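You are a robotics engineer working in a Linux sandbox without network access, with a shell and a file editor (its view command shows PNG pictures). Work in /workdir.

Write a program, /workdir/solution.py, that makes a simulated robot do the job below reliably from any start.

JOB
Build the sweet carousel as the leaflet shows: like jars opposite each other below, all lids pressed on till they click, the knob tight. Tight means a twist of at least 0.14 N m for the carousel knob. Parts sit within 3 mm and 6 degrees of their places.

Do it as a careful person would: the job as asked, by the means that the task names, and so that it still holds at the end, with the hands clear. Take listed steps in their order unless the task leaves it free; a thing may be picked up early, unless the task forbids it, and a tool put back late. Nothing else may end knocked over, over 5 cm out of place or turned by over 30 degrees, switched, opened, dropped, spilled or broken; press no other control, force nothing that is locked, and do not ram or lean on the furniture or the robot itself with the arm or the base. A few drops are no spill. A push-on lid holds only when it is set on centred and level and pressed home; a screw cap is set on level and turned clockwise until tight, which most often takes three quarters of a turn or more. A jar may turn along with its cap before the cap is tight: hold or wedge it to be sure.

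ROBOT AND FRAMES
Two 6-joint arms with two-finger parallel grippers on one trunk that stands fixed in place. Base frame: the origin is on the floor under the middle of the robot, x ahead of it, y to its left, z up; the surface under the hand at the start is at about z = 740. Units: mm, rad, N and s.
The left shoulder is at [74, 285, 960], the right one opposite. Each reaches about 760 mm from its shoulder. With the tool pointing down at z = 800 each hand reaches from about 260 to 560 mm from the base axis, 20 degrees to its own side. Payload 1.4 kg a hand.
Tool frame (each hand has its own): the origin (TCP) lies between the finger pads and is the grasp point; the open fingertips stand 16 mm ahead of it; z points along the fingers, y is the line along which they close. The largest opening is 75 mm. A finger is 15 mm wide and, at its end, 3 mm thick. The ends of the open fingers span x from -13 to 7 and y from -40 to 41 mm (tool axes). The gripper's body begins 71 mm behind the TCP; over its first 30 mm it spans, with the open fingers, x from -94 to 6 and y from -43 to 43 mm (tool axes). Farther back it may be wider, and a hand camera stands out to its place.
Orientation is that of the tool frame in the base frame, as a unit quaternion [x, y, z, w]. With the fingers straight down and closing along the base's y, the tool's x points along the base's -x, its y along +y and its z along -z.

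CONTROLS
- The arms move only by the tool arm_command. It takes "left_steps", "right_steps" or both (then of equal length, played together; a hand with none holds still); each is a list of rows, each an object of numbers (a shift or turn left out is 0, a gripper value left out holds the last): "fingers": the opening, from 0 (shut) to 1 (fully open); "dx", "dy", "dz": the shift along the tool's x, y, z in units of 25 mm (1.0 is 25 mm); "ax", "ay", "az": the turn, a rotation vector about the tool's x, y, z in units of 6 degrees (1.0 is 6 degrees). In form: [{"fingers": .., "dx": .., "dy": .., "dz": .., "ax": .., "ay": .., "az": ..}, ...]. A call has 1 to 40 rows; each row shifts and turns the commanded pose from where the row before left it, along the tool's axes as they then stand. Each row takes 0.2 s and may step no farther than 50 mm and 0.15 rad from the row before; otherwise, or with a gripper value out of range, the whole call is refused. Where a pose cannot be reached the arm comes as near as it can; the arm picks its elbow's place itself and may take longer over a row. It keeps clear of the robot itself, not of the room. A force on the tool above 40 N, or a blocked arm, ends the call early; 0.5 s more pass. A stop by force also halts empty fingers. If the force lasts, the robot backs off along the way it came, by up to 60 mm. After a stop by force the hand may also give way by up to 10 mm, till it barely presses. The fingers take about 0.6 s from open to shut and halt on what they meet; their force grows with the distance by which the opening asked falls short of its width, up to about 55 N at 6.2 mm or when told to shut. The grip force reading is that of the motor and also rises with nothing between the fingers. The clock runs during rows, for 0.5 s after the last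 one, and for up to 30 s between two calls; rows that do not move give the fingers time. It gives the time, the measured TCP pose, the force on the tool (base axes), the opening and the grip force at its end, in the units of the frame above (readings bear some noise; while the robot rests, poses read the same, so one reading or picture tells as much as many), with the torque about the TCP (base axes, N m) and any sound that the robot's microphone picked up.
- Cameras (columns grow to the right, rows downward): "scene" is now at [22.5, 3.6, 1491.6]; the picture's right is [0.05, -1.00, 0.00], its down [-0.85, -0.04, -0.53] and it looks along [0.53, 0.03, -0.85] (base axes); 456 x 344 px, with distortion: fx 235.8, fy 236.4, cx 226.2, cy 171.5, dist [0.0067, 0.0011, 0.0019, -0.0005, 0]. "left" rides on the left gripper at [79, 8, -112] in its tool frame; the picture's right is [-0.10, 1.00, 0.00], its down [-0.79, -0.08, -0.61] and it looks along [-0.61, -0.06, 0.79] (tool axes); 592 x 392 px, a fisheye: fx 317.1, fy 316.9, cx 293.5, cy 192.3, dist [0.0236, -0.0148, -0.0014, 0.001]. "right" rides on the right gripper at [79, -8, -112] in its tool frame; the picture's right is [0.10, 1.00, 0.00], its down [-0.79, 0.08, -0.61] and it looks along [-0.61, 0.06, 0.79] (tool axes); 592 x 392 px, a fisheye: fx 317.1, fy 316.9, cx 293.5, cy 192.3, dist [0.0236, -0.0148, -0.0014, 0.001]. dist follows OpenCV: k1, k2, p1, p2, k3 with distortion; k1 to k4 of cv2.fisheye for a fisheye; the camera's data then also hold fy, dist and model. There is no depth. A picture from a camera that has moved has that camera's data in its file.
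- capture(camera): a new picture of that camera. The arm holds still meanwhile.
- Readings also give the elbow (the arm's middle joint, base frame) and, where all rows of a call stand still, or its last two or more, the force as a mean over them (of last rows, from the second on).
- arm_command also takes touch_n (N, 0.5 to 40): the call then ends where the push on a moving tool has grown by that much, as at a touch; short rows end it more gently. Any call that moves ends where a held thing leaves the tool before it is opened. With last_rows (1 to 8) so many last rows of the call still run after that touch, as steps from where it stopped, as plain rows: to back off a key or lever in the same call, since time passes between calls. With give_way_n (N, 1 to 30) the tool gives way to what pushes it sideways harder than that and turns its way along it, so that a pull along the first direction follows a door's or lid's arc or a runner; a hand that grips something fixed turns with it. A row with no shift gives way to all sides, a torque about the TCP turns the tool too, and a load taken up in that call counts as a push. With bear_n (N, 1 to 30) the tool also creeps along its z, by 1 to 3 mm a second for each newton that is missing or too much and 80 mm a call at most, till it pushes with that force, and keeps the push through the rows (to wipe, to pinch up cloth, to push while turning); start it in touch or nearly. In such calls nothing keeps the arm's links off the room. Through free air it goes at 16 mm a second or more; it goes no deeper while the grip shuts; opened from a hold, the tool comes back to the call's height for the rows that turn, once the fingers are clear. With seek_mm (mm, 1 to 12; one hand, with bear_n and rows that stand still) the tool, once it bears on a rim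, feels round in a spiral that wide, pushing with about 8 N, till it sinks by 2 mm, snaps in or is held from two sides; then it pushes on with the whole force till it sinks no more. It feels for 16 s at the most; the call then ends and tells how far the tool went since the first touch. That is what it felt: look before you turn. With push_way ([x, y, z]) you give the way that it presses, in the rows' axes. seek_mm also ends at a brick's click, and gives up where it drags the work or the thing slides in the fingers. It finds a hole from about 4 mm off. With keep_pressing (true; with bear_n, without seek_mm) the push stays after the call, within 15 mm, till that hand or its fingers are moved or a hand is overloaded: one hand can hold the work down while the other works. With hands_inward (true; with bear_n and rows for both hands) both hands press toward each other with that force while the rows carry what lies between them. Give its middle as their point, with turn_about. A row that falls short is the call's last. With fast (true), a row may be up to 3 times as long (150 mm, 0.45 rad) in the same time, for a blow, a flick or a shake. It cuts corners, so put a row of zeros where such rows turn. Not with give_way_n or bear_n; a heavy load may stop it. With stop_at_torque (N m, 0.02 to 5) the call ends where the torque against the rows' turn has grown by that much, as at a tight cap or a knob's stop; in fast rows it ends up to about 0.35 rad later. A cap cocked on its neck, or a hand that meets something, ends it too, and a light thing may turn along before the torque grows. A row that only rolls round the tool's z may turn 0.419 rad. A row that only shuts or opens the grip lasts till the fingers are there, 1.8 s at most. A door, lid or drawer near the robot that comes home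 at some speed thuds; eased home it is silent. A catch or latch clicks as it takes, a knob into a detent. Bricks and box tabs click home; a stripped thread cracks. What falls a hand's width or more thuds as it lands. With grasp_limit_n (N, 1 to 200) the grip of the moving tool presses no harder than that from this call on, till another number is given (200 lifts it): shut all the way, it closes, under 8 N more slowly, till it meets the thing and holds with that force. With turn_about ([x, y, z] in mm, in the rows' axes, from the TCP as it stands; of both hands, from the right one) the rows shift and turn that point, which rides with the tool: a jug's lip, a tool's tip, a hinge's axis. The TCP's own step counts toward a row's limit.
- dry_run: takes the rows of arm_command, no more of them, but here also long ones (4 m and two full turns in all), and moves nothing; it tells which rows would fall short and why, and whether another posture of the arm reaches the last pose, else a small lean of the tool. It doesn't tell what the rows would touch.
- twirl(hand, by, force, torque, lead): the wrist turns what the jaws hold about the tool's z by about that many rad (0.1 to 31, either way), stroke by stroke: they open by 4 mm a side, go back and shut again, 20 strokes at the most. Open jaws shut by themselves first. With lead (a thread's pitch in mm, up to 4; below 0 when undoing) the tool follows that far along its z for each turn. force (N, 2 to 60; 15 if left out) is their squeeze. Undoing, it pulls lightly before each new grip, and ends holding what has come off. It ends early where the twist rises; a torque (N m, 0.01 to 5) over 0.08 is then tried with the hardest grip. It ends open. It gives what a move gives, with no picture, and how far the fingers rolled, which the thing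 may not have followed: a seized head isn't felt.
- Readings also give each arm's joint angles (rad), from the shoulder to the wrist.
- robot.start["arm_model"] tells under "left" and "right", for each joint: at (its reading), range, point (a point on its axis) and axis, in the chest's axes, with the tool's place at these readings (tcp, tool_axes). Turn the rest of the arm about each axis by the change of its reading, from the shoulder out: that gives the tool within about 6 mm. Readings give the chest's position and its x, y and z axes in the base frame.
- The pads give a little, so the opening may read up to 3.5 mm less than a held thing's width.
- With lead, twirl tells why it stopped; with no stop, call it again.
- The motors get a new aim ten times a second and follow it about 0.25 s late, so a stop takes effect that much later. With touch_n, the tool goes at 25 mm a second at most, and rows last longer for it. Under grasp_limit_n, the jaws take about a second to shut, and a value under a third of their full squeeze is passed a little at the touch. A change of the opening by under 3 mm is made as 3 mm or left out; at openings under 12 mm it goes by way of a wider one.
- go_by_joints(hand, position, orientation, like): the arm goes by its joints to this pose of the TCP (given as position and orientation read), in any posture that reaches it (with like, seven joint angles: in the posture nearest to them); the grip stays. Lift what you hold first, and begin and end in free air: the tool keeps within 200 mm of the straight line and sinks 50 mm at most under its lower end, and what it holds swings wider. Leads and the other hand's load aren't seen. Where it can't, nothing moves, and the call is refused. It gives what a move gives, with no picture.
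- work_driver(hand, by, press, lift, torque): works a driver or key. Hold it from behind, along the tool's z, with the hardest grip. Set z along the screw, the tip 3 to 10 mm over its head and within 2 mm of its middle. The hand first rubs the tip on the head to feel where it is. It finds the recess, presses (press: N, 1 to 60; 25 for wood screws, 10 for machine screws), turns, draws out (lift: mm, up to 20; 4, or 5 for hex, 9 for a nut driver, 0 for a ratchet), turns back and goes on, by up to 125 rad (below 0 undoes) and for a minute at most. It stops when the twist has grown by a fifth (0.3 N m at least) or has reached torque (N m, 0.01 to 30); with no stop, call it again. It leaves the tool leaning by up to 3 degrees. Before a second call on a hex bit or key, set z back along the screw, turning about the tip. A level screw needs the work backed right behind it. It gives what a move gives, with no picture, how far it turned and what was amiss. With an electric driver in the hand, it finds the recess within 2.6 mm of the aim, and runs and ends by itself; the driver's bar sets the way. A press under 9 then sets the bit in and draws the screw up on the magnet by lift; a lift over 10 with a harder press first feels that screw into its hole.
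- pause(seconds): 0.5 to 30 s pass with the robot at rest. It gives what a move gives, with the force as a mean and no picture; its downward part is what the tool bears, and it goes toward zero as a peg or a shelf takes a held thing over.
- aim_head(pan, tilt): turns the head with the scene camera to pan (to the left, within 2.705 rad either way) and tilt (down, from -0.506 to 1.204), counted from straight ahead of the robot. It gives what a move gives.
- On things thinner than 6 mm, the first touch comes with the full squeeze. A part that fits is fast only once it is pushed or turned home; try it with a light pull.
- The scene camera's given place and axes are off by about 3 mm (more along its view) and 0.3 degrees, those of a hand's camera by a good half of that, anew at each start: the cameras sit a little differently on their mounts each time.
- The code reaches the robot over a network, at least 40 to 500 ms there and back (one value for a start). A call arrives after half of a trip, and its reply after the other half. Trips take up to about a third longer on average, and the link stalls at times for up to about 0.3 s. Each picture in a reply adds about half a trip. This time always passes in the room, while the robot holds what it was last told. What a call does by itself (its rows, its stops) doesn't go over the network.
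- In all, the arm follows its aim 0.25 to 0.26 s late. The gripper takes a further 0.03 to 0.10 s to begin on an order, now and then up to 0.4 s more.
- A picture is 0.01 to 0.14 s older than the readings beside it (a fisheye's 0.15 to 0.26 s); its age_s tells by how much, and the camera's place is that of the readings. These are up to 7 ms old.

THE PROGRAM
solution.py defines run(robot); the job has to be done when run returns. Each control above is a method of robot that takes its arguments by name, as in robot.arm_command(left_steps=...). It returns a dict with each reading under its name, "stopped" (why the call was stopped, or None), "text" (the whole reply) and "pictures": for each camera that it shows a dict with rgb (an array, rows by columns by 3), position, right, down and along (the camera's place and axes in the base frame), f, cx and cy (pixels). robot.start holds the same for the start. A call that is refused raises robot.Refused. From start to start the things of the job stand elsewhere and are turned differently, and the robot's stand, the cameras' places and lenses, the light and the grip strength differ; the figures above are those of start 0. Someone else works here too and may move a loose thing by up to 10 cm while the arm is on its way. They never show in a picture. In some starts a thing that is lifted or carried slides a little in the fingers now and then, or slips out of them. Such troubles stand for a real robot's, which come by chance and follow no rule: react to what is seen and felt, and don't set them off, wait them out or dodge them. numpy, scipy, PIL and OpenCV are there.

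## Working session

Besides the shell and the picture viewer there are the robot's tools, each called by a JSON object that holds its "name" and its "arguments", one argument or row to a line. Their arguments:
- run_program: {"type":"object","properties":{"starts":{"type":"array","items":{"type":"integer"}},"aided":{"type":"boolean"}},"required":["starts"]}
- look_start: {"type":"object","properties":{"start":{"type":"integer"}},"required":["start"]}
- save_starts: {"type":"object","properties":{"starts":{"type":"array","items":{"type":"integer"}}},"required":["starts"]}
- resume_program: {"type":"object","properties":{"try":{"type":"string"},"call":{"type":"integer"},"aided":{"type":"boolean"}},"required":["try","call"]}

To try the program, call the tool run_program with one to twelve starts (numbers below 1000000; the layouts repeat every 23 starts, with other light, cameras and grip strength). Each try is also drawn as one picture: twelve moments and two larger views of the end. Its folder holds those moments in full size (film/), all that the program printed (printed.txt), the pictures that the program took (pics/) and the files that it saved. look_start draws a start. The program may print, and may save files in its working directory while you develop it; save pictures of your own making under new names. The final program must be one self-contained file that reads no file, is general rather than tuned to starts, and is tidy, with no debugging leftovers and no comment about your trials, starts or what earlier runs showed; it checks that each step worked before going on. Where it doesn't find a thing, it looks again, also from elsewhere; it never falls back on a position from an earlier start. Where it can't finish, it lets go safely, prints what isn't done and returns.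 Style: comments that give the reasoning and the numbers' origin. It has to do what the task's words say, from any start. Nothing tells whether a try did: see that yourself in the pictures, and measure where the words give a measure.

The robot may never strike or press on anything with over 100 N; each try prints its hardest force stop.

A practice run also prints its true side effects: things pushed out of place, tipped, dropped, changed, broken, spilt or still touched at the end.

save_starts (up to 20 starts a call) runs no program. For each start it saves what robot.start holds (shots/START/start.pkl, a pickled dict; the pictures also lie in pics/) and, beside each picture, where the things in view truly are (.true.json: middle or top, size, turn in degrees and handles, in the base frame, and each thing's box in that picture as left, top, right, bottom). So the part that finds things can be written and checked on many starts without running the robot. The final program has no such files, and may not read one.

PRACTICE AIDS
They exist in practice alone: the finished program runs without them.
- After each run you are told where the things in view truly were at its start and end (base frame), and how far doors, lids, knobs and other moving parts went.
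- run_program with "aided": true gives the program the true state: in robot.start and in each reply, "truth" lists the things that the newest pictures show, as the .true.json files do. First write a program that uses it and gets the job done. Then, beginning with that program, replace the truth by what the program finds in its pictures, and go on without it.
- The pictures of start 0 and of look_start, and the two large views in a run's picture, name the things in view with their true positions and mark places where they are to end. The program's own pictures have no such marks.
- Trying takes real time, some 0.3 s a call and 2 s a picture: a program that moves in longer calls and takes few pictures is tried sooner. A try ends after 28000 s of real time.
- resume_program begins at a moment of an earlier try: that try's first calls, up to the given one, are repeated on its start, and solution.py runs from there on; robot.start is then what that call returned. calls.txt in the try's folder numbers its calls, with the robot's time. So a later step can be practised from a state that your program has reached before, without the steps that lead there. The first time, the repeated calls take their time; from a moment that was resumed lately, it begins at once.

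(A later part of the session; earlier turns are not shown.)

```bash
cd /workdir && cat src/f_plan.py
```

```text
# ---------------------------------------------------------------- planning

CLUTTER_TOP = TABLE + 75        # the tallest loose part, the sleeve
TABLE_BLOB = blob((0, 0, 0), 1e4, TABLE)
# The robot's plate as a row of discs with two small ones for its corners, the arms' bases and the head's mast.
ROBOT_BLOBS = np.array([blob((PLATE[0] - 108, y, 0), 110, PLATE[2]) for y in np.linspace(108 - PLATE[1], PLATE[1] - 108, 13)]
                       + [blob((PLATE[0] - 18, side * (PLATE[1] - 18), 0), 24, PLATE[2]) for side in (1, -1)]
                       + [blob(shoulder(hand) + [0, y, -100], 58, 45) for hand in SIDE for y in (-45, 45)]
                       + [blob(shoulder(hand), 66, 45) for hand in SIDE] + [blob((-20, 0, 1200), 50, 400)])
# The room that each tier takes up with its jars: radius, bottom and top above the table.
LADEN_TIERS = {"large tier": (98, 43, 122), "small tier": (82, 148, 215)}


def part_blobs(part, T):
    return [blob(apply(T, [0, 0, (bottom + top) / 2]), radius, (top - bottom) / 2 + radius * np.sin(tilt(T)))
            for radius, bottom, top in part.kind.solids]


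def as_blobs(balls):
    return np.c_[balls[:, :3], np.zeros((len(balls), 2)), balls[:, 3]]


def fingertip_pose(point, heading, lean):
    R = attitude(heading, lean)
    return frame(point - R @ FINGERTIP, R)


def grasp_pose(place, kind, heading, lean):
    """The tool pose that holds a part standing at this place."""
    # At a strong lean the camera hangs low; the grip then moves up to keep its middle 25 mm above the table.
    camera = 135 * np.cos(lean) - 78 * np.sin(lean)
    height = np.clip(TABLE + 25 - camera - place[2], *kind.grip[1:])
    # Tipped backward, the other corner of the 15 mm wide fingertips is the lowest.
    height += 15 * np.sin(max(-lean, 0))
    # The pad lies ahead of the fingertips' corner by half a fingertip when the tool points down, and evenly about
    # it at 45 degrees.
    return fingertip_pose(place + height * UP - 7.5 * (1 - lean / (45 * DEG)) * ray(heading), heading, lean)


def usual_hold(kind, lean):
    """A part's pose in the tool after it was taken from the table with this lean."""
    return invert(grasp_pose(TABLE * UP, kind, 0.0, lean)) @ frame(TABLE * UP)


def tool_for(hold, place, heading):
    """The tool pose, at this heading, that stands a part with this pose in the tool upright at a place."""
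    R = level(frame(R=attitude(heading, 0)) @ hold)[:3, :3] @ hold[:3, :3].T
    R = turn(2, heading - heading_of(R)) @ R
    return frame(place - R @ hold[:3, 3], R)


def heading_of(T):
    return bearing(T[:3, 1]) - np.pi / 2


def open_width(kind, spare=11):
    return min(FULL_OPENING, 2 * (kind.grip[0] + spare))


def hover_height(kind):
    """How far above its hold the hand waits: fingertips over the part's top, and far enough for an even descent."""
    return max(25, kind.solids[-1][2] - kind.grip[1] + 8)


class Planner:
    """Answers where an arm has room, for the things as they are believed to stand when it is made, or as they will
    stand by the time that the leaflet calls for the kind named until."""

    def __init__(self, world, arm, until="washer"):
        self.arm = arm
        other = next(a for a in world.arms.values() if a is not arm)
        built = list(KINDS)[1:list(KINDS).index(until)]
        # A lid that has clicked is one piece with its jar.
        entries = [(part.parent if part.clicked else part, b) for part in world.parts
                   if part.chain()[-1].parent is not arm and not (part.name in built and world.loose(part))
                   for b in part_blobs(part, part.pose())]
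        entries += [(None, blob(foot.place() + (bottom + top) / 2 * UP, radius, (top - bottom) / 2))
                    for name, (radius, bottom, top) in LADEN_TIERS.items() if name in built for foot in world.named("foot")]
        entries += [("table", TABLE_BLOB)] + [(None, b) for b in (*ROBOT_BLOBS, *world.backdrop)]
        self.owners, self.blobs = [owner for owner, _ in entries], np.array([b for _, b in entries])
        self.other_arm = as_blobs(np.vstack(other.balls(other.pose(), other.opening)))[::2]

    def but(self, spared):
        return self.blobs[[not any(owner is s for s in spared) for owner in self.owners]]

    def blobs_at(self, T, opening):
        """The fingers, and the rest of the hand and forearm. The upper arm starts on the robot, so it is left out."""
        fingers, rest = self.arm.balls(T, opening)
        return as_blobs(fingers), as_blobs(rest[:-4])

    def room(self, T, opening, gone=(), touched=(), cargo=None):
        """The least gap of the arm with its tool at T. Parts that are gone do not count; those that are touched
        count for the arm but not for its fingers. cargo is a held part with its pose in the tool."""
        fingers, rest = self.blobs_at(T, opening)
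        least = min(gaps(fingers, self.but((*gone, *touched))).min(), gaps(rest, self.but(gone)).min())
        if gaps(rest, ROBOT_BLOBS).min() < 70:
            # The robot refuses poses in which, by its own readings, the hand comes within about 12 mm of it.
            as_read = self.blobs_at(forward(self.arm.hand, self.arm.joints_for(T))[0], opening)
            least = min(least, gaps(np.vstack(as_read), ROBOT_BLOBS).min() - 12)
        if cargo:
            least = min(least, gaps(np.array(part_blobs(cargo[0], T @ cargo[1])), self.but(gone)).min())
        return least

    def strain(self, poses, opening, **spared):
        """A cost for standing at all of these poses: it grows as gaps and joint ranges run out; inf if they do."""
        joints = min(self.arm.room_in_joints(T) for T in poses)
        if joints < .05:
            return np.inf
        room = min(self.room(T, opening, **spared) for T in poses)
        # Reaching far across the robot's front takes the arm close by the other one.
        across = max(0, SIDE[self.arm.hand] * bearing(poses[0][:3, 3] - shoulder(self.arm.hand)) - 50 * DEG)
        return np.inf if room < 2 else .05 / joints + (8 / min(room, 25)) ** 2 + (across / (12 * DEG)) ** 2

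    def best_heading(self, place, poses_at, opening, **spared):
        """The least strain and its heading. The arm likes to work in its own plane."""
        own = bearing(place - shoulder(self.arm.hand))
        best = np.inf, own
        for off in np.outer([0, 7, 14, 22, 31, 41, 52, 65, 80, 100], [DEG, -DEG]).ravel()[1:]:
            if .6 * off ** 2 < best[0]:
                best = min(best, (.6 * off ** 2 + self.strain(poses_at(own + off), opening, **spared), own + off))
        return best

    def pick(self, part, lean, place=None):
        """The least strain of taking a part (from another place, if given) with this lean, and the heading for it."""
        gone, place = ((), part.place()) if place is None else ((part,), place)

        def poses(heading):
            T = grasp_pose(place, part.kind, heading, lean)
            return [T, shifted(T, hover_height(part.kind) * UP)]
        return self.best_heading(place, poses, open_width(part.kind), touched=(part, "table"), gone=gone)

    def setting(self, part, hold, seat):
        """The least strain of setting a part into a seat, the heading for it, and the height from which the part
        must slide down by itself: on the spindle, the gripper's body stops the hand early."""
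        place, top, options = seat.place(), max(seat.catches, default=0), []
        # A slide of up to 80 mm makes no sound, and it starts 20 mm or more below the last catch.
        for slide in range(0, int(np.clip(min(seat.catches, default=0) - 20, 0, 80)) + 1, 10):
            strain, heading = self.best_heading(
                place, lambda heading: [tool_for(hold, place + height * UP, heading) for height in (top + 22, slide)],
                open_width(part.kind, 7), gone=(part,), touched=(seat.host or "table",))
            options.append((strain + slide / 30, heading, slide))
            if strain < .5:
                break
        return cheapest(options)

    def route(self, goal, opening):
        """Tool poses that lead to the goal with the most room, up to 30 mm, by the shortest of a few detours."""
        arm, start = self.arm, self.arm.pose()
        cargo = arm.held and (arm.held, arm.held.local)
        hub = shoulder(arm.hand)

        def room(T):
            if arm.room_in_joints(T) < 0:
                return -99
            others = gaps(as_blobs(np.vstack(arm.balls(T, opening)))[::3], self.other_arm).min() - 20
            return min(self.room(T, opening, cargo=cargo), others)

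        def via(T, radius, height):
            out = min(radius, apart(T[:3, 3], hub)) * ray(bearing(T[:3, 3] - hub))
            return frame([*(hub + out)[:2], max(height, T[2, 3])], T[:3, :3])

        def astray(T):
            return shifted(T, dice.normal(100 * UP - 50 * ray(heading_of(T)), 60))

        def length(stops):
            return sum(np.linalg.norm(a[:3, 3] - b[:3, 3]) for a, b in zip(stops, stops[1:]))

        ways, dice = [[start, goal]], np.random.default_rng(0)
        for radius, height in itertools.product((900, 420, 340, 270), (0, 900, 960, 1010, 1060)):
            a, b = via(start, radius, height), via(goal, radius, height)
            ways += [[start, a, goal], [start, b, goal], [start, a, b, goal]]
        ways.sort(key=length)
        # Where the carousel blocks all plain detours, random ones find a way round it.
        plain = len(ways)
        for _ in range(150):
            a, b = astray(start), astray(goal)
            ways += [[start, via(b, 340, 1010), b, goal], [start, a, via(a, 340, 1010), goal], [start, a, b, goal]]
        # Near either end the path need only be as free as that end is, and gain room as it leaves it.
        ends = [(T[:3, 3], room(T)) for T in (start, goal)]
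        best = -22, None
        for i, stops in enumerate(ways):
            legs = [(a, b) for a, b in zip(stops, stops[1:]) if not np.allclose(a, b)] or [(start, goal)]
            poses = [T for a, b in legs for T in eased(lambda u: swung(arm.hand, a, b, u), a, b, 32)]
            spare = np.inf
            for T in poses[::-4] + poses:
                wanted = min(30, *(gap - 2 + .15 * np.linalg.norm(T[:3, 3] - end) for end, gap in ends))
                spare = min(spare, room(T) - wanted)
                if spare <= best[0]:
                    break
            else:
                best = spare, poses
            if best[0] >= (0 if i < plain else -5):
                break
        if best[1] is None:
            raise Trouble(f"the {arm.hand} arm has no free way")
        return best[1]
```

```bash
cd /workdir && cat src/g_hands.py
```

```text
# ---------------------------------------------------------------- looking about, taking and setting down

class Hands:
    """The basic skills. One arm works at a time while the other waits at its own side."""

    def __init__(self, robot):
        self.robot, self.world = robot, World(robot)
        self.arms = list(self.world.arms.values())

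    def planner(self, arm, *until):
        return Planner(self.world, arm, *until)

    # -- moving about

    def rest_pose(self, arm):
        """Folded and swung outward, where the arm hides nothing from the head."""
        side, ahead = -SIDE[arm.hand], bearing(self.world.middle)
        angle = side * (1.15 + max(side * ahead, 0))
        return frame(shoulder(arm.hand) + 240 * ray(angle) + 45 * UP, attitude(angle, 0))

    def park(self, arm):
        if arm.short_of(self.rest_pose(arm)) > 40:
            arm.follow(self.planner(arm).route(self.rest_pose(arm), arm.opening))

    def travel(self, arm, goal, opening=None):
        for other in self.arms:
            if other is not arm:
                self.park(other)
        for _ in range(2):
            arm.follow(self.planner(arm).route(goal, max(arm.opening, opening or 0)), opening)
            if arm.short_of(goal) < 8:
                return
        raise Trouble(f"the {arm.hand} arm doesn't get where it is sent")

    def unfold(self):
        """Before anything is known, each hand draws back above the spindle's height, and only then swings aside."""
        for arm in self.arms:
            start, rest = arm.pose(), self.rest_pose(arm)
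            angle = bearing(start[:3, 3] - shoulder(arm.hand))
            back = frame(shoulder(arm.hand) + 240 * ray(angle) + 45 * UP, start[:3, :3])
            arm.follow([T for a, b in ((start, back), (back, rest))
                        for T in eased(lambda u: swung(arm.hand, a, b, u), a, b, 35)])

    def withdraw(self, arm, *touched):
        """Draws the open fingers back and up, clear of what they were at."""
        start, planner = arm.pose(), self.planner(arm)
        ways = [up * UP - back * ray(heading_of(start)) for back, up in ((45, 45), (20, 50), (60, 20), (0, 50))]
        strains = [planner.strain([shifted(start, u * way) for u in (.5, 1)], arm.opening, touched=touched) for way in ways]
        arm.move(shifted(start, ways[np.argmin(strains + .3 * np.arange(len(ways)))]), step=20)

    # -- finding

    def peek(self, arm, place, distance=300, slope=45 * DEG, aside=0.0):
        """Looks at a place with a hand's camera, from about this far and this steeply, if the arm can."""
        planner, own = self.planner(arm), bearing(place - shoulder(arm.hand))
        options = []
        for off, more, further in itertools.product(np.arange(-60, 61, 20) * DEG, np.array([0, -12, 12, -24]) * DEG, (0, 50, 100)):
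            # The middle of the free view lies 22 degrees ahead of the tool's z.
            R = attitude(own + aside + off, max(68 * DEG - slope - more, 0))
            eye = place - (distance + further) * (np.cos(slope + more) * ray(own + aside + off) - np.sin(slope + more) * UP)
            options.append((abs(off) + 2 * abs(more) + further / 150, frame(eye - R @ arm.mount[:3, 3], R)))
        poses = (T for _, T in sorted(options, key=lambda option: option[0])
                 if T[2, 3] > CLUTTER_TOP + 40 and arm.room_in_joints(T) > .1 and planner.room(T, FULL_OPENING) > 35)
        for T in itertools.islice(poses, 3):
            with suppress(Trouble):
                self.travel(arm, T, FULL_OPENING)
                return self.world.look(arm.hand)

    def nearest_arms(self, place):
        return sorted(self.arms, key=lambda arm: apart(place, shoulder(arm.hand)))

    def views(self):
        """Looks at the table from one side after another, pausing after each."""
        world = self.world
        yield world.look("scene")
        for aside in (0, .7):
            for part in world.parts:
                if world.loose(part) and (part.lost or part.credit < 2):
                    yield self.peek(self.nearest_arms(part.place())[0], part.place(), 260, 55 * DEG, aside)
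        for arm in self.arms:
            self.park(arm)
        yield world.look("scene")
        for arm in self.arms:
            own = bearing(world.middle - shoulder(arm.hand))
            for off, radius in ((0, 600), (.6, 550), (1.2, 400), (0, 330), (-.6, 500)):
                yield self.peek(arm, np.r_[(shoulder(arm.hand) + radius * ray(own - SIDE[arm.hand] * off))[:2], TABLE], 330, 55 * DEG)
            self.park(arm)
        pan, down = self.robot.start["head pan, tilt"]
        for aside in (.6, -.6):
            self.robot.aim_head(pan=pan + aside, tilt=down)
            world.look("scene")
            yield self.robot.aim_head(pan=pan, tilt=down)

    def absent(self, names, credit=1):
        """Those of these kinds of which a part is missing, or was seen less often than this."""
        return [name for name in names if KINDS[name].count > sum(
            not part.lost and (part.credit >= credit or not self.world.loose(part)) for part in self.world.named(name))]

    def find(self, names, credit=1):
        """Looks about till all parts of these kinds are known."""
        views = self.views()
        while self.absent(names, credit):
            if next(views, self) is self:
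                raise Trouble("can't find the " + ", ".join(self.absent(names, credit)))

    def survey(self):
        """Finds the parts. Seeing them through its own camera from two sides also calibrates each arm."""
        world = self.world
        self.unfold()
        world.look("scene")
        for arm in self.arms:
            places = sorted((part.place() for part in world.parts), key=lambda place: apart(place, shoulder(arm.hand)))
            self.peek(arm, np.mean(places[:8] or [world.middle], 0), 330, 60 * DEG, .3)
            self.peek(arm, world.middle + 40 * UP, 330, 38 * DEG)
        try:
            self.find(KINDS, credit=2)
        except Trouble as trouble:
            print(f"Starting although it {trouble}.")
        world.area = ConvexHull([*grid(world.middle, 60, 30)[:, :2], *(part.place()[:2] for part in world.parts if not part.lost)]).equations

    # -- taking

    def reach(self, arm, part, lean, heading):
        """Brings the open fingers round a part. False if it turns out to stand elsewhere, so that a new plan is needed."""
        world, kind, planner, planned = self.world, part.kind, self.planner(arm), part.place()
        opening = open_width(kind)

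        def above(height):
            return shifted(grasp_pose(part.place(), kind, heading, lean), height * UP)

        # The first look is from above all the clutter, since things may have been moved meanwhile.
        rise = max(CLUTTER_TOP + 15 - TABLE - kind.grip[1], hover_height(kind) + 20)
        views = [shifted(above(rise), -back * ray(heading)) for back in np.array([1, .6, .3, 0]) * (15 + rise * np.tan(lean))]
        views = [T for T in views if not part.seat and arm.room_in_joints(T) > .05 and planner.room(T, opening) > 15]
        for view in views[:1] + [None]:
            self.travel(arm, above(hover_height(kind)) if view is None else view, opening)
            world.look(arm.hand)
            if not world.seen(part) and part.seat:
                self.confirm(arm, part)
                self.travel(arm, above(hover_height(kind)), opening)
            elif world.missed(part) or view is None and self.spread(part, arm) > 2:
                world.lose(part)
            if part.lost or apart(part.place(), planned) > 12 or self.planner(arm).room(above(0), opening, touched=(part, "table")) < 1:
                return False
        arm.move(above(0), free=False)
        if arm.short_of(above(0)) > 5.5:
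            self.back_off(arm, part, f"the hand stopped short of the {part.name}")
        return True

    def back_off(self, arm, part, why):
        arm.grip(open_width(part.kind))
        self.withdraw(arm, part)
        self.world.belief.loosen(part, play(2, 2, 2) if part.seat else play(8))
        raise Trouble(why)

    def pinch(self, arm, part, force):
        arm.grip(0, grasp_limit_n=force)
        # The pads give by up to 3.5 mm.
        if not -5 < arm.opening - 2 * part.kind.grip[0] < 2.5:
            self.back_off(arm, part, f"the fingers closed to {arm.opening:.0f} mm on the {part.name}")

    def take(self, arm, part, lean):
        """Picks a part up, unless it turns out to stand elsewhere."""
        heading = self.planner(arm).pick(part, lean)[1]
        if not self.reach(arm, part, lean, heading):
            return False
        # A tier is heavy for its narrow hub; 35 N hold everything else with a wide margin.
        self.pinch(arm, part, 200 if part.kind.pockets else 35)
        # The fingers bring the part to their middle and square it to their faces.
        T, tool = part.pose(), arm.pose()
        across = tool[:3, 1] @ T[:3, :3]
        skew = np.cross(across, UP)
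        held = T @ nudge(np.r_[0, 0, 0, skew * across[2]])
        held[:3, 3] -= tool[:3, 1] * (tool[:3, 1] @ (apply(held, [0, 0, part.kind.grip[1] + 4]) - tool[:3, 3]))
        kept = np.eye(6)
        kept[:3, :3] -= np.outer(across, across)
        kept[3:, 3:] -= np.outer(skew, skew)
        part.hang(arm, held, kept, play(.3, .3, .5))
        arm.held = part
        # From the table it leaves up and back; from a seat it must come straight up.
        away = hover_height(part.kind) * UP + (0 if part.seat else 15 * (UP - ray(heading)))
        arm.move(shifted(tool, away), step=15, free=not part.seat)
        return True

    def still_holds(self, arm):
        arm.grip(0)
        return arm.opening > 10

    # -- setting down

    def spread(self, part, host):
        """How well a part's place is known across its host's axis: the standard deviation in the worse direction."""
        mapping = part.motion_against(host)[:2]
        return np.sqrt(np.linalg.eigvalsh(mapping @ self.world.belief.cov @ mapping.T).max())

    def inspect(self, arm, seat, spread):
        """Looks at the held part over its seat. The hand's camera judges distance poorly, so the head helps out."""
        world, part = self.world, arm.held
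        hosts = seat.host.chain() if seat.host else []
        stack = [other for other in world.parts if hosts and hosts[-1] in other.chain()]
        part_seen, stack_seen = False, not hosts
        for camera in (arm.hand, "scene"):
            world.look(camera)
            part_seen, stack_seen = part_seen or world.seen(part), stack_seen or any(map(world.seen, stack))
            if seat.tier() and world.missed(seat.host):
                world.jostle(seat.host, spun=15)
            elif part_seen and stack_seen and (not hosts or self.spread(part, seat.host) < spread):
                return
        if not stack_seen:
            world.belief.loosen(hosts[-1], play(35))
            raise Trouble("the carousel isn't where it was")
        if not part_seen:
            raise Trouble(f"the {part.name} doesn't show in the hand")

    def lower(self, arm, seat):
        """Brings the held part over a seat and lowers it in as far as the hand can go."""
        part, top = arm.held, max(seat.catches, default=0)

        def plan():
            strain, heading, slide = self.planner(arm).setting(part, part.local, seat)
            if strain == np.inf:
                raise Trouble(f"the {part.name} can't be set down as it is held")
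            return heading, slide

        def at(height, aside=0):
            return tool_for(part.local, seat.place() + height * UP + aside, heading)

        heading, slide = plan()
        self.travel(arm, at(top + 30))
        self.inspect(arm, seat, 3)
        heading, slide = plan()
        arm.move(at(top + 7))
        if seat.catches:
            self.inspect(arm, seat, .6)
            # The joints' friction swallows small corrections, so each is made with a fresh run-up.
            for _ in range(3):
                if apart(part.place(), seat.place()) > .8:
                    arm.move(at(top + 28))
                    arm.move(at(top + 7))
        try:
            for catch in seat.catches:
                # The soft arm presses with about 2 N if the part catches. Circling then lets it find the way in,
                # mostly nearer and farther, which the hand's camera judges worst.
                arm.move(at(catch - 9), free=False)
                for farther in (-2, -5.5, 2, 5.5, None):
                    if (part.place() - seat.place())[2] < catch - min(5, .62 * catch):
                        break
                    if farther is None:
                        raise Trouble(f"the {part.name} catches on its way down")
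                    arm.follow([at(catch - 2, farther * ray(heading) + 3 * np.sin(np.pi * u) ** .5 * ray(4 * np.pi * u))
                                for u in np.arange(1, 13) / 12.01], free=False, push=1.5)
                self.world.centred(part, seat)
            if min(seat.catches, default=9) > slide + 8:
                arm.move(at(slide - 3), free=False)
        except Trouble:
            if self.still_holds(arm):
                arm.move(at(top + 30), free=False)
            raise

    def let_go(self, arm, seat):
        """Opens the fingers and draws them away. Till a picture shows it, the part is only roughly in its seat."""
        part = arm.held
        if seat.host:
            self.world.jostle(seat.host)
        part.seat, arm.held = seat, None
        part.settle(play(1.2, 2.2, 2.5, 10 * bool(part.kind.pockets)) * (seat.play > 0))
        arm.grip(open_width(part.kind, 7))
        self.withdraw(arm, part, seat.host or "table")
        if not seat.host:
            part.seat, part.credit = None, 1

    def confirm(self, arm, part):
        """Looks whether a part on the carousel sits in its seat, from other sides too before it says no."""
        if part.clicked:
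            # A lid that has clicked is one piece with its jar, which is what may be out of place.
            part.fitted, part = True, part.parent
        world, seat, ever_seen = self.world, part.seat, False
        middle = seat.place() + part.kind.solids[-1][2] / 2 * UP
        for view in ("here", .5, "scene", -.5):
            if view in ("here", "scene"):
                world.look(arm.hand if view == "here" else view)
            else:
                self.peek(arm, middle, 220, 35 * DEG, view)
            ever_seen |= world.seen(part)
            # The job allows 3 mm and 6 degrees; a loaded tier leans by up to 4 degrees on the spindle.
            off = part.local[:3, 3] - seat.spot
            part.fitted = (world.seen(part) and np.hypot(*off[:2]) < 2.4 and abs(off[2]) < 2.2
                           and tilt(part.local) < (5.5 if part.kind.pockets else 4) * DEG)
            if part.fitted:
                part.settle(play(0, spun=10 if part.spin_unknown() else 2))
                return
            if not world.seen(part):
                world.jostle(part, spun=15)
                world.belief.loosen(part, play(3, 4, 5))
        if not ever_seen:
            self.world.lose(part)
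        raise Trouble(f"the {part.name} doesn't sit in its place")

    def free_spot(self, arm, part, hold, taker=None, lean=None):
        """A seat on the table where the arm can set a part down, and the taker, if any, can get it with this lean
        when its turn comes."""
        arms = [arm, taker or arm]
        now, later = self.planner(arm), self.planner(arms[1], part.name)
        places = grid(self.world.middle, 700, 25)
        places = places[self.world.outside(places) <= 0]
        columns = np.array([blob(place, part.kind.solids[0][0], 100) for place in places])
        room = np.min([gaps(columns, planner.but((part, "table"))).min(1) for planner in (now, later)], 0)
        # An arm is most at ease about 450 mm from its shoulder.
        unease = np.max([abs(apart(places, shoulder(a.hand)) - 450) for a in arms], 0) - 4 * np.minimum(room, 45)
        reachable = (i for i in np.argsort(unease) if room[i] > 12 and arm.room_in_joints(
            tool_for(hold, places[i] + 30 * UP, bearing(places[i] - shoulder(arm.hand)))) > .1)
        options = [(np.inf, None)]
        for i in itertools.islice(reachable, 0, 60, 2):
            seat = Seat(None, places[i], (), play(1, spun=2))
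            strain = now.setting(part, hold, seat)[0] + 10 / room[i]
            options.append((strain + (later.pick(part, lean, places[i])[0] if taker else 0), seat))
        strain, seat = cheapest(options)
        if strain == np.inf:
            raise Trouble(f"there is no free spot for the {part.name}")
        return seat

    def empty_hands(self):
        """After a mishap: stands what is still held on the table, and notes what has slipped away."""
        for arm in self.arms:
            part = arm.held
            if part and self.still_holds(arm):
                seat = self.free_spot(arm, part, part.local)
                self.lower(arm, seat)
                self.let_go(arm, seat)
            elif part:
                self.world.lose(part)
                arm.held = None
```

```bash
cd /workdir && cat src/h_job.py
```

```text
# ---------------------------------------------------------------- the job

# How far the hand may lean. Tipped backward, it lifts its camera over the robot's plate, for parts that stand by it.
EASY_LEANS = np.array([32, 38, 44, 50, 53, 56]) * DEG
LEANS = np.r_[EASY_LEANS, np.array([25, 60, 15, 64, 68, 0, -15]) * DEG]
LIDS = ("white lid", "blue lid")
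HEMMED_IN = 2.5         # the strain of a pick with about 5 mm to spare
# Heights above the foot's underside: the top of the threaded stud, and the spindle's shoulder below it.
STUD_TOP, SHOULDER = 221.0, 208.0
# The knob rests 4 mm down on the stud and is tight with its underside about on the shoulder.
KNOB_REST, KNOB_PITCH = STUD_TOP - 4, 1.25
POCKET_FLOOR, POCKET_DEPTH = 3.0, 7.0
LID_DEPTH = 7.6         # how far a lid comes down over its jar: 7 mm when set on, 8.3 when pressed home
TIPS_APART = 14.0       # the opening for pressing with both fingertips


class Job(Hands):
    def fitted(self, *names):
        return [part for name in names for part in self.world.named(name) if part.fitted]

    def facing(self, arm, tier, place):
        """The turn of a tier that brings this place on it to the side nearest the arm."""
        return wrap(bearing(shoulder(arm.hand) - tier.place()) - bearing(place - tier.place()))

    def far_round(self, arm, tier, place):
        """A cost for working far round a tier, where the spindle and the jars get between the camera and the place."""
        return (self.facing(arm, tier, place) / (100 * DEG)) ** 4

    @staticmethod
    def bother(angle):
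        """What turning a tier by this angle costs, on the scale of the planner's strain."""
        return 1 + .4 * abs(angle) if angle else 0

    # -- from the table into a seat

    def settings(self, arm, part, seats):
        """For each lean, the best (cost, seat, turn of its tier) for this arm to set such a part into."""
        options = {lean: [] for lean in LEANS}
        tier, ways = seats[0].tier(), [(seats, 0)]
        if tier:
            seat = min(seats, key=lambda seat: abs(self.facing(arm, tier, seat.place())))
            if abs(self.facing(arm, tier, seat.place())) > 20 * DEG:
                ways.append(([seat], self.facing(arm, tier, seat.place())))
        for some, angle in ways:
            with (tier or part).turned(angle):
                planner = self.planner(arm)
                for seat, lean in itertools.product(some, LEANS):
                    strain = planner.setting(part, usual_hold(part.kind, lean), seat)[0]
                    strain += self.far_round(arm, tier, seat.place()) if tier else 0
                    options[lean].append((strain + self.bother(angle), seat, angle))
        return {lean: cheapest(options[lean]) for lean in LEANS}

    def plans(self, parts, seats):
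        """Ways to get on with these like parts, each a cost and an action with its arguments."""
        picks, sets = {}, {}
        for arm in self.arms:
            planner = self.planner(arm)
            for lean, setting in self.settings(arm, parts[0], seats).items():
                # At a middling lean the hand's camera sees both the sides and the tops of things.
                unease = ((lean - 38 * DEG) / (35 * DEG)) ** 2
                picks[arm, lean] = cheapest((planner.pick(part, lean)[0] + unease + part.grudge(arm, lean), part) for part in parts)
                sets[arm, lean] = setting[0] + unease, *setting[1:]
        for (arm, lean), (cost, part) in picks.items():
            more, seat, angle = sets[arm, lean]
            yield (cost + more, self.turn_tier, seat.tier(), angle) if angle else (cost + more, self.bring, arm, part, lean, seat)
        # A part that no single hold can bring to its seat is first stood where a better hold can be had.
        giver = min(picks, key=lambda key: picks[key][0])
        taker = min((key for key in sets if 0 < key[1] <= 50 * DEG), key=lambda key: sets[key][0])
        yield picks[giver][0] + sets[taker][0] + 2.5, self.hand_on, picks[giver][1], *giver, *taker

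    def advance(self, seats):
        """Does the next thing toward fitting one more part. seats lists, for each kind, the seats that it may take."""
        self.find(seats)
        if self.make_room(seats):
            return
        waiting = [part for name in seats for part in self.world.named(name) if not part.fitted]
        # A part that sits badly blocks its seat, so it is set anew first.
        waiting = [part for part in waiting if part.seat] or waiting
        kinds = {part.name: [other for other in waiting if other.name == part.name] for part in waiting}
        cost, action, *arguments = cheapest(plan for name, parts in kinds.items() for plan in self.plans(parts, seats[name]))
        if cost == np.inf:
            self.peek(self.nearest_arms(waiting[0].place())[0], waiting[0].place())
            raise Trouble(f"no arm can bring the {waiting[0].name} to its place")
        action(*arguments)

    def make_room(self, due):
        """Moves a part that is wanted later, if the growing carousel would hem it in. True if there was one."""
        for part in self.world.parts:
            if part.name in ("foot", *due) or part.lost or part.moves > 1 or not self.world.loose(part):
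                continue
            arms = self.nearest_arms(part.place())
            later = [self.planner(arm, part.name) for arm in arms]
            if any(planner.pick(part, lean)[0] < HEMMED_IN for lean in LEANS for planner in later):
                continue
            cost, arm, lean = cheapest((planner.pick(part, lean)[0], planner.arm, lean)
                                       for planner in map(self.planner, arms) for lean in LEANS)
            if cost + 1 < min(planner.pick(part, lean)[0] for planner in later for lean in LEANS):
                part.moves += 1
                self.hand_on(part, arm, lean, self.nearest_arms(self.world.named("foot")[0].place())[0], 38 * DEG)
                return True
        return False

    def hand_on(self, part, arm, lean, taker, its_lean):
        seat = self.free_spot(arm, part, usual_hold(part.kind, lean), taker, its_lean)
        self.bring(arm, part, lean, seat)

    def bring(self, arm, part, lean, seat):
        part.attempts.append((arm, lean))
        if not self.take(arm, part, lean):
            return
        arm.last_lid = part if part.name in LIDS and seat.host else None
        for tries_left in (2, 1, 0):
            try:
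                self.lower(arm, seat)
                if part.name == "knob" and seat.host:
                    self.start_thread(arm, seat)
                break
            except Trouble as trouble:
                holds = self.still_holds(arm)
                # What slips out right over its seat has most likely dropped into it.
                if not holds and seat.host and apart(part.place(), seat.place()) < 5:
                    break
                if not holds or not tries_left:
                    raise
                print(f"Once more, as {trouble}.")
        self.let_go(arm, seat)
        if seat.host:
            self.confirm(arm, part)

    # -- turning a tier

    def turn_tier(self, tier, angle):
        """Turns a tier toward this angle by leading one of its jars round; a fingertip on the plate would slip."""

        def heading(arm, jar):
            # Halfway between the arm's own plane and facing the spindle.
            own = bearing(jar.place() - shoulder(arm.hand))
            return own + wrap(bearing(tier.place() - jar.place()) - own) / 2

        def at(arm, jar, lean, turned=0.0):
            with tier.turned(turned):
                return grasp_pose(jar.place(), jar.kind, heading(arm, jar), lean)

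        jars, options = [part for part in self.world.parts if part.parent is tier and part.fitted], [(np.inf,)]
        for arm in self.arms:
            worst = dict.fromkeys(itertools.product(jars, EASY_LEANS), 0)
            for share in np.linspace(0, 1, 6):
                with tier.turned(share * angle):
                    planner = self.planner(arm)
                    for jar, lean in worst:
                        poses = [shifted(at(arm, jar, lean), height * UP) for height in (0, hover_height(jar.kind))]
                        strain = planner.strain(poses, open_width(jar.kind), touched=(jar, tier))
                        worst[jar, lean] = max(worst[jar, lean], strain + self.far_round(arm, tier, jar.place()))
                options += [(strain + 3 * (1 - share), arm, *how, share * angle) for how, strain in worst.items() if share > .3]
        strain, *how = cheapest(options)
        if strain == np.inf:
            raise Trouble(f"no arm can turn the {tier.name}")
        arm, jar, lean, angle = how
        if not self.reach(arm, jar, lean, heading(arm, jar)):
            return
        self.pinch(arm, jar, 15)
        hold = invert(arm.pose()) @ jar.pose()
        try:
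            arm.follow([at(arm, jar, lean, u * angle) for u in pace(abs(angle) / .2)], free=False, rest=2)
        finally:
            before, after = (bearing(place - tier.place()) for place in (jar.place(), (arm.pose() @ hold)[:3, 3]))
            tier.spin_by(after - before, 0)
            self.world.jostle(jar, spun=15)
            arm.grip(open_width(jar.kind, 7))
            self.withdraw(arm, jar, tier)
        self.confirm(arm, jar)

    def learn_spin(self, arm, tier):
        if tier.spin_unknown():
            self.world.look("scene")
        for aside in (0, .6, -.6):
            if tier.spin_unknown():
                self.peek(arm, tier.place(), 280, 45 * DEG, aside)
        if tier.spin_unknown():
            raise Trouble(f"can't see how the {tier.name} is turned")

    # -- pressing a lid home

    def pressing_pose(self, arm, lid, lean, height=0):
        top = apply(lid.pose(), [0, 0, lid.kind.solids[0][2]])
        return fingertip_pose(top + height * UP, bearing(top - shoulder(arm.hand)), lean)

    def pressings(self, lid):
        """Ways to press a lid, each (cost, turn of its tier, arm, lean, lid). An upright, near hand pushes hardest."""
        tier = lid.seat.tier()
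        for arm in self.arms:
            facing = self.facing(arm, tier, lid.place())
            for angle in (0, facing) if abs(facing) > 15 * DEG else (0,):
                with tier.turned(angle):
                    planner = self.planner(arm)
                    poses = {lean: [self.pressing_pose(arm, lid, lean, height) for height in (-5, 25)]
                             for lean in np.arange(5, 41, 5) * DEG}
                for lean, (low, high) in poses.items():
                    # Lids click at up to 20 N. Off to the side, the push also turns the tier.
                    weak = max(0, 27 + 4 * lid.failures - arm.strength(low)) / 3
                    aside = ((facing - angle) / (55 * DEG / (1 + lid.failures))) ** 4
                    strain = planner.strain([low, high], TIPS_APART, touched=lid.chain()[:2])
                    yield strain + weak + aside + self.bother(angle), angle, arm, lean, lid

    def press(self, arm, lean, lid):
        self.travel(arm, self.pressing_pose(arm, lid, lean, 25), TIPS_APART)
        self.world.belief.loosen(lid, play(1, 1, 1.5))
        self.confirm(arm, lid)
        self.travel(arm, self.pressing_pose(arm, lid, lean, 25), TIPS_APART)
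        touch, force, arm.last_lid = self.pressing_pose(arm, lid, lean), 6, lid
        try:
            # A light push first tips the tier as far as it goes; the hard one starts from there.
            down = eased(lambda u: shifted(touch, 25 * (1 - u) * UP), arm.pose(), touch, 12)
            arm.follow(down + [touch] * 3, free=False, push=[0] * len(down) + [2, 4, force])
            touch = arm.pose()
            for more in np.unique(np.minimum([18, 23, 28, 33], arm.strength(touch))):
                arm.follow([touch] * 4, free=False, push=np.linspace(force, more, 5)[1:], rest=2)
                force = more
                if lid.clicked:
                    break
            arm.follow([touch] * 5, free=False, push=np.linspace(force, 0, 6)[1:], rest=0)
        except Trouble as trouble:
            print(f"Pressing ended early, as {trouble}.")
        self.world.jostle(lid, spun=15)
        self.withdraw(arm, *lid.chain()[:2])
        self.world.belief.loosen(lid, play(1, 1, 1.5))
        self.confirm(arm, lid)
        lid.fast = lid.clicked
        if not lid.fast:
            lid.failures += 1
            # After two presses without a click it is lifted off and set on anew.
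            lid.fitted = lid.failures % 2 == 1
            raise Trouble(f"the {lid.name} did not click at {force:.0f} N")

    # -- screwing the knob on
    # The hand can't point straight down at that height, so it leans and swings about the spindle instead of rolling.

    def start_thread(self, arm, seat):
        """Turns the knob a little while it is still held, so that its thread bites before the fingers open."""
        planner, hold, heading = self.planner(arm), arm.held.local, heading_of(arm.pose())

        def at(angle):
            return tool_for(hold, seat.place() - 4 * UP, heading - angle)

        angle = next((angle for angle in np.arange(60, 20, -10) * DEG
                      if planner.strain([at(angle)], arm.opening, touched=(seat.host,)) < 2), 20 * DEG)
        arm.follow([at(u * angle) for u in pace(angle / .09)], free=False)

    def swings(self, knob):
        """Ways to work the knob, each (cost, arm, lean, how far the hand can swing to either side)."""
        for arm in self.arms:
            planner, own = self.planner(arm), bearing(knob.place() - shoulder(arm.hand))
            for lean, span in itertools.product(np.arange(30, 61, 6) * DEG, np.arange(20, 61, 10) * DEG):
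                poses = [grasp_pose(knob.place(), knob.kind, own + u * span, lean) for u in (1, -1, 0)]
                yield planner.strain(poses, open_width(knob.kind, 6), touched=knob.chain()) + 2 / span, arm, lean, span

    def screw(self):
        """Step: turns the knob clockwise, stroke by stroke, till the pads slip on it."""
        if not self.stack("knob", KNOB_REST):
            return False
        world, knob = self.world, self.fitted("knob")[0]
        if knob.fast:
            return True
        cost, arm, lean, span = cheapest(self.swings(knob))
        if cost == np.inf:
            raise Trouble("no arm can turn the knob")
        own, opening = bearing(knob.place() - shoulder(arm.hand)), open_width(knob.kind, 6)
        sink = KNOB_PITCH * span / np.pi

        def at(angle, height=0):
            return grasp_pose(knob.place() + height * UP, knob.kind, own + angle, lean)

        self.travel(arm, shifted(at(span, 25), -15 * ray(own + span)), opening)
        world.look(arm.hand)
        arm.move(at(span))
        firm = 0
        try:
            # Half as many strokes again as the thread's length calls for.
            for stroke in range(int(1.5 * (KNOB_REST - SHOULDER) / sink) + 4):
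                self.pinch(arm, knob, 45)
                reply = arm.follow([at(span * (1 - 2 * u), -1 - sink * u) for u in pace(2 * span / .13)], free=False, rest=2)
                # Turning freely, the joints' friction reads as up to 0.12 N m; at 45 N the pads slip at over 0.25.
                firm = firm + 1 if reply[arm.hand + "_moment"][2] > .22 else 0
                knob.local[2, 3] = max(SHOULDER + .5, knob.local[2, 3] - sink * (firm == 0))
                world.belief.loosen(knob, play(0, .5))
                # After the last stroke the hand swings back only halfway, where it has most room to leave.
                back = span if firm == 2 else 2 * span
                arm.follow([at(u * back - span) for u in pace(back / .145)], opening)
                if firm == 2:
                    break
                if stroke % 6 == 5:
                    world.look(arm.hand)
        finally:
            arm.grip(opening)
            self.withdraw(arm, knob)
        knob.seat = knob.seat._replace(spot=np.array([0, 0, SHOULDER + 1]))
        world.belief.loosen(knob, play(.5, 2.5, 1.5))
        world.jostle(self.fitted("small tier")[0], spun=15)
        if firm < 2:
            raise Trouble("the knob turns without getting tight")
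        self.confirm(arm, knob)
        knob.fast = True
        return True

    # -- the steps: each call does one more thing, and tells whether the step is complete

    def stack(self, name, height):
        """Step: threads a part onto the spindle, to rest with its underside at this height."""
        if not self.fitted(name):
            self.find(["foot"])
            catches = tuple(edge - height for edge in (STUD_TOP, SHOULDER) if edge > height)
            # The holes are up to 0.4 mm wider than the spindle, which lets a tier lean by a few degrees.
            loose = play(.5, .6, 2.5) if KINDS[name].pockets else play(.3, .4, .7)
            self.advance({name: [Seat(self.world.named("foot")[0], np.array([0, 0, height]), catches, loose)]})
        return bool(self.fitted(name))

    def fill(self, tier_name, *names):
        """Step: stands jars in a tier's pockets. With two kinds, those alike go opposite each other."""
        tier = self.fitted(tier_name)[0]
        pockets = [Seat(tier, np.r_[place, POCKET_FLOOR], (POCKET_DEPTH,), play(.7, .4, .7)) for place in tier.kind.pockets]
        filled = {i: jar.name for i, pocket in enumerate(pockets) for jar in self.fitted(*names)
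                  if np.array_equal(jar.seat.spot, pocket.spot)}
        if len(filled) < len(pockets):
            self.learn_spin(self.nearest_arms(tier.place())[0], tier)
            self.advance({name: [pocket for i, pocket in enumerate(pockets) if i not in filled
                                 and all((other == name) == ((i - k) % len(names) == 0) for k, other in filled.items())]
                          for name in names if len(self.fitted(name)) < KINDS[name].count})
        return len(filled) == len(pockets)

    def cap(self, name, *jar_names):
        """Step: sets a lid on each jar and presses it till it clicks. The tier is turned only when nothing is handy."""
        jars, lids = self.fitted(*jar_names), self.fitted(name)
        bare = [jar for jar in jars if not any(lid.parent is jar for lid in lids)]
        if not bare and all(lid.fast for lid in lids):
            return True
        tier = jars[0].parent
        self.learn_spin(self.nearest_arms(tier.place())[0], tier)
        ways = [way for lid in lids if not lid.fast for way in self.pressings(lid)]
        cost, angle, *how = cheapest(ways + [(1e9, 0)])
        if how and not angle:
            self.press(*how)
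        elif bare:
            self.advance({name: [Seat(jar, np.array([0, 0, jar.kind.solids[-1][2] - LID_DEPTH]), (LID_DEPTH,), play(.3, .7, 1))
                                 for jar in bare]})
        elif how:
            self.turn_tier(tier, angle)
        else:
            raise Trouble(f"no arm can press the {name}")
        return False

    def persist(self, steps):
        """Works on the first of these steps that isn't complete, till all are. So a mishap to an earlier step is
        mended too. It gives up when the same trouble comes for the fourth time."""
        troubles = []
        for _ in range(50):
            try:
                self.empty_hands()
                if all(step(*arguments) for _, step, *arguments in steps):
                    return
            except (Trouble, self.robot.Refused) as trouble:
                troubles.append(str(trouble))
                if troubles.count(str(trouble)) == 4:
                    raise Trouble(trouble)
                print(f"Trying again, as {trouble}.")
        raise Trouble("it does not get on")

    def finish(self):
        """Leaves nothing in the fingers and both arms clear of the table."""
        for action, *arguments in [(self.empty_hands,)] + [(self.park, arm) for arm in self.arms]:
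            try:
                action(*arguments)
            except (Trouble, self.robot.Refused) as trouble:
                print(f"While clearing the hands: {trouble}.")

    def steps(self):
        """The leaflet's steps; the foot already stands on the table. Each part rests on the one before it."""
        return [("the washer", self.stack, "washer", 35),
                ("the large tier", self.stack, "large tier", 43),
                ("the large jars", self.fill, "large tier", "grape jar", "lemon jar"),
                ("the white lids", self.cap, "white lid", "grape jar", "lemon jar"),
                ("the sleeve", self.stack, "sleeve", 73),
                ("the small tier", self.stack, "small tier", 148),
                ("the knob", self.screw),
                ("the mint jars", self.fill, "small tier", "mint jar"),
                ("the blue lids", self.cap, "blue lid", "mint jar")]


def run(robot):
    job = Job(robot)
    steps, done = job.steps(), 0
    try:
        job.survey()
        for done, (what, *_) in enumerate(steps):
            job.persist(steps[:done + 1])
            print(f"Done: {what}.")
    except (Trouble, robot.Refused) as trouble:
        print(f"Giving up, as {trouble}. Not done: {', '.join(what for what, *_ in steps[done:])}.")
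    finally:
        job.finish()
```

```bash
cd /workdir && cat dev/t13.py; echo ------; cat dev/t8.py; echo ------; cat dev/tap.py; echo -----; cat dev/xp.py; cat tr.sh; cat /tmp/q.py; ls runs | tail -30; nproc
```

```text
import pickle
def run(robot):
    L=pickle.load(open('/workdir/runs/%s/log.pkl'%RUN,'rb')); h='left'
    aim=frame(L[0][2][h+'_position'],Rotation.from_quat(L[0][2][h+'_orientation']).as_matrix())
    for n,k,r in L[:CALL+1]:
        if n=='arm_command':
            for row in k.get(h+'_steps',[]): aim=aim@nudge(np.r_[[row.get(c,0)*25 for c in('dx','dy','dz')],[row.get(c,0)*6*DEG for c in('ax','ay','az')]])
    d=Drive(h,aim); qc=inverse(h,aim); T=frame(r[h+'_position'],Rotation.from_quat(r[h+'_orientation']).as_matrix()); _,p,a=forward(h,inverse(h,T)); hd=heading_of(T)
    for f in SEQ:
        F=turn(2,hd)@np.array(f[:3],float)
        r=robot.arm_command(left_steps=d.rows_to(forward(h,qc-joint_torques(p,a,apply(T,FINGERTIP),F)/STIFFNESS)[0])+[{'fingers':f[3]/75} if len(f)>3 else {},{}])
        print(f,(np.array(r['left_force'])@turn(2,hd)).round(1),r.get('heard'),r['stopped'])
        if r.get('heard'): break
RUN,CALL='030_start10',229
SEQ=[(0,0,0,20),(0,0,0,14),(0,0,0,24),(0,0,0,14),(0,0,3),(0,0,6),(0,0,8),(0,0,8,20),(1,3,3),(1,-3,3),(1,0,-6),(1,0,-10),(1,0,-13),(1,0,0),(1,0,-15),(1,0,0),(3,0,-12),(3,0,-15),(2,0,0)]
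------
def main(robot): whole(robot)
------


# ======== development harness
import pickle, io, os, time, traceback, sys
np.set_printoptions(suppress=True,precision=1,linewidth=220)
NAME={"small jar lid":"blue lid","carousel knob":"knob",'carousel foot':'foot','nylon washer':'washer','large carousel tier':'large tier','small carousel tier':'small tier','lemon drop jar':'lemon jar','grape drop jar':'grape jar','mint drop jar':'mint jar','spindle sleeve':'sleeve','large jar lid':'white lid'}
class Tap:
    def __init__(s,r): s.r=r; s.start=r.start; s.Refused=r.Refused; s.LOG=[('start',None,r.start)]; s.n=0; s.truth=r.start.get('truth'); s.t=0; s.f=open('trace.txt','w')
    def say(s,*a): print(f'[{s.n} {s.t:.0f}s]',*a,file=s.f,flush=True)
    def __getattr__(s,name):
        def f(**k):
            r=getattr(s.r,name)(**k); s.n+=1; s.LOG.append((name,k,r)); s.t=r.get('time',s.t)
            if r.get('truth'): s.truth=r['truth']
            for l in r['text'].split('\n'):
                if name!='capture' and l and ('out of reach' in l or not l.startswith(('left','right','chest','head','time','stops so far'))): s.say('  TEXT',l[:400])
            return r
        return f
class Pk(pickle.Pickler):
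    def persistent_id(s,o):
        if isinstance(o,Tap): return 'tap'
        if isinstance(o,type) and globals().get(o.__name__) is o and o.__module__==Tap.__module__: return o.__name__
        if isinstance(o,Kind): return 'kind:'+[n for n in KINDS if KINDS[n] is o][0]
class Upk(pickle.Unpickler):
    def persistent_load(s,i): return TAP if i=='tap' else KINDS[i[5:]] if i.startswith('kind:') else globals()[i]
def checkpoint(b,tag):
    with open(f'ck_{tag}.pkl','wb') as f: Pk(f).dump((TAP.n,b))
    TAP.say('CHECKPOINT',tag)
def restore(path):
    n,b=Upk(open(path,'rb')).load(); TAP.n=n; return b
def short(p): return p.name[0]+p.name.split()[-1][0]+str([q for q in p.belief.owners if getattr(q,'name',0)==p.name].index(p))
_look=World.look
def look(s,camera):
    before={p:p.place() for p in s.parts}
    shot=_look(s,camera); im=cv2.resize(shot.image[...,::-1].astype(np.uint8),None,fx=1.5,fy=1.5,interpolation=cv2.INTER_CUBIC)
    for p,line in s.outlines(shot,[p for p in s.parts if p.sighting and not p.lost]).items():
        uv=shot.trace(p.pose(),line)[0]
        for u in uv[shot.shows(uv,p.parent is not shot.camera.parent)]: cv2.circle(im,tuple(np.round(((u+.5)*1.5-.5)*16).astype(int).tolist()),10,(255,255,0) if p.sighting.share else (0,0,255),-1,cv2.LINE_AA,4)
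    cv2.imwrite(f'o{TAP.n:03d}.jpg',im if camera=='scene' else im[::-1,::-1])
    def jump(p): return 999 if p not in before else np.linalg.norm(p.place()-before[p])
    TAP.say('  look',camera,' '.join('%s:%.1f/%d'%(short(p),p.sighting.share,p.sighting.surprise)+('*%d'%jump(p) if jump(p)>5 else '')+'!'*int(p.lost) for p in s.parts if p.sighting and (p.sighting.share<.6 or p.sighting.surprise>8 or isinstance(p.parent,Arm) or jump(p)>5)),'n',sum(s.seen(p) for p in s.parts))
    return shot
World.look=look
def true(name,near=None):
    c=[t for t in TAP.truth or [] if NAME.get(t['name'],t['name'])==name]
    if near is not None and c: c=[min(c,key=lambda t:np.linalg.norm(np.array(t['centre'])-near))]
    return [(t['centre'],t['foot_top_z'],t['tilt'],t['yaw']) for t in c]
def run(robot):
    global TAP
    TAP=Tap(robot)
    try: main(TAP)
    except Exception: traceback.print_exc(file=sys.stdout); traceback.print_exc(file=TAP.f)
    finally: pickle.dump(TAP.LOG,open('log.pkl','wb')); TAP.f.close()
-----
def fmt(x):
    if isinstance(x,Part): return short(x)+str(x.place().round().astype(int))
    if isinstance(x,Arm): return x.hand
    if isinstance(x,Seat): return 'seat'+str(x.place().round().astype(int))
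    if isinstance(x,float): return '%.0f'%(x/DEG)
    return str(x)
def logged(cls,name,after=None):
    f=getattr(cls,name)
    def g(s,*a,**k):
        if not after: TAP.say(name,*map(fmt,a))
        try: return f(s,*a,**k)
        finally:
            if after: TAP.say('  '+name,*after(s,*a))
    setattr(cls,name,g)
for n in ('bring','turn_tier','press','hand_on','start_thread'): logged(Job,n)
logged(World,'lose'); logged(Job,'reach')
_cen=World.centred
def centred(s,p,seat):
    TAP.say('  in',(p.place()-seat.place())@turn(2,heading_of(p.parent.pose()))); _cen(s,p,seat)
World.centred=centred
def tru(p):
    t=true(p.name,p.place()+p.kind.solids[-1][2]/2*UP)
    if not t: return ''
    d=apply(p.pose(),[0,0,p.kind.solids[-1][2]/2])-t[0][0]
    return 'err%s t%s'%(d,t[0][2]) if np.linalg.norm(d)<25 else ''
logged(Job,'inspect',lambda s,arm,seat,_:(arm.held.place()-seat.place(),'sd %.2f'%(s.spread(arm.held,seat.host) if seat.host else 0),'tilt %.1f'%(tilt(arm.held.pose())/DEG),tru(arm.held),tru(seat.host) if seat.host else ''))
logged(Job,'lower',lambda s,arm,seat:(arm.held.place()-seat.place(),'hd %.0f'%(wrap(heading_of(arm.pose())-bearing(seat.place()-shoulder(arm.hand)))/DEG),'q3 %.2f'%arm.q[2]))
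_settle=Part.settle
def settle(p,slack=0):
    if sys._getframe(1).f_code.co_name=='confirm': TAP.say('  fitted',short(p),p.local[:3,3]-p.seat.spot,'tilt %.1f'%(tilt(p.local)/DEG),'share %.2f'%p.sighting.share,tru(p))
    _settle(p,slack)
Part.settle=settle
_spin=Part.spin_by
def spin_by(p,a,d):
    if p.parent: TAP.say('  spin',short(p),'%.0f'%(a/DEG))
    _spin(p,a,d)
Part.spin_by=spin_by
_follow=Arm.follow
def follow(a,poses,opening=None,free=True,push=0.0,rest=1):
    r=_follow(a,poses,opening,free,push,rest); c=sys._getframe(1).f_code.co_name
    if c=='lower': TAP.say('  wiggle',(a.pose()[:3,3]-poses[-1][:3,3])@turn(2,heading_of(a.pose())))
    if c=='turn_tier' or c=='press' and np.max(push)>5: TAP.say('  push %.0f'%np.ravel(push)[-1],a.pose()[:3,3]-poses[-1][:3,3],np.array(r[a.hand+'_force']))
    if c=='screw' and not free: TAP.say('  stroke %.2f'%r[a.hand+'_moment'][2],a.pose()[:3,3]-poses[-1][:3,3],'z %.1f'%TAP.job.world.named('knob')[0].local[2,3])
    return r
Arm.follow=follow
import builtins
def print(*a,**k):
    if 'file' in k: return builtins.print(*a,**k)
    TAP.say('PRINT',*a)
    if not str(a[0]).startswith('Done'): builtins.print('%d %.0fs'%(TAP.n,TAP.t),*a)
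def whole(robot,resume=None,first=0,last=9):
    job=TAP.job=restore(resume) if resume else Job(robot); steps=list(enumerate(job.steps()))[first:last]
    try:
        if not resume:
            job.survey(); TAP.say('LAYOUT',[(p.name,p.place()[:2].round().tolist()) for p in job.world.parts]); checkpoint(job,'0')
        for i,st in steps:
            job.persist(job.steps()[:i+1]); print('Done',st[0]); checkpoint(job,str(i+1))
    except (Trouble,robot.Refused) as t: print('GIVING UP',t)
    job.finish(); print('end')
#!/bin/bash
# tr.sh run from to : compact trace
f=$(ls -d /workdir/runs/$1*)/trace.txt
awk -v a=${2:-0} -v b=${3:-9999} '{n=substr($1,2)+0} n>=a&&n<=b' $f | grep -v LAYOUT | grep -v 'look [a-z]*  n' | sed 's/  */ /g; s/\[ /[/g; s/ \]/]/g' | cut -c1-150
import pickle,glob,sys
exec(''.join(open(f).read() for f in sorted(glob.glob('/workdir/src/*.py'))))
np.set_printoptions(suppress=True,precision=1,linewidth=200)
L=pickle.load(open(glob.glob(f'/workdir/runs/{sys.argv[1]}')[0]+'/log.pkl','rb'))
a,b=int(sys.argv[2]),int(sys.argv[3])
aim={h:frame(L[0][2][h+'_position'],Rotation.from_quat(L[0][2][h+'_orientation']).as_matrix()) for h in SIDE}
for i,(n,k,r) in enumerate(L):
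    if n=='arm_command':
        h='left' if 'left_steps' in k else 'right'
        for row in k[h+'_steps']: aim[h]=aim[h]@nudge(np.r_[[row.get(c,0)*25 for c in('dx','dy','dz')],[row.get(c,0)*6*DEG for c in('ax','ay','az')]])
        T=frame(r[h+'_position'],Rotation.from_quat(r[h+'_orientation']).as_matrix())
        if r['stopped']: aim[h]=T
        if a<=i<=b: print(i,h[0],len(k[h+'_steps']),T[:3,3],'aim-',aim[h][:3,3]-T[:3,3],'dq',(inverse(h,aim[h])-inverse(h,T))*1000,'q',inverse(h,T)/DEG,'F',np.array(r[h+'_force']),'w',r[h+'_gripper_width'])
    elif n=='go_by_joints':
        aim[k['hand']]=frame(k['position'],Rotation.from_quat(k['orientation']).as_matrix())
        if a<=i<=b: print(i,n)
    elif a<=i<=b: print(i,n,k)
021_start1
022_start1
023_start1
024_start1
025_start0
026_start1
026_start2
027_start2
028_start1
028_start2
028_start3
028_start4
028_start6
028_start7
029_start2
030_start0
030_start10
030_start11
030_start12
030_start13
030_start14
030_start15
030_start2
030_start3
030_start5
030_start8
030_start9
031_start10
032_start10
033_start10
2
```

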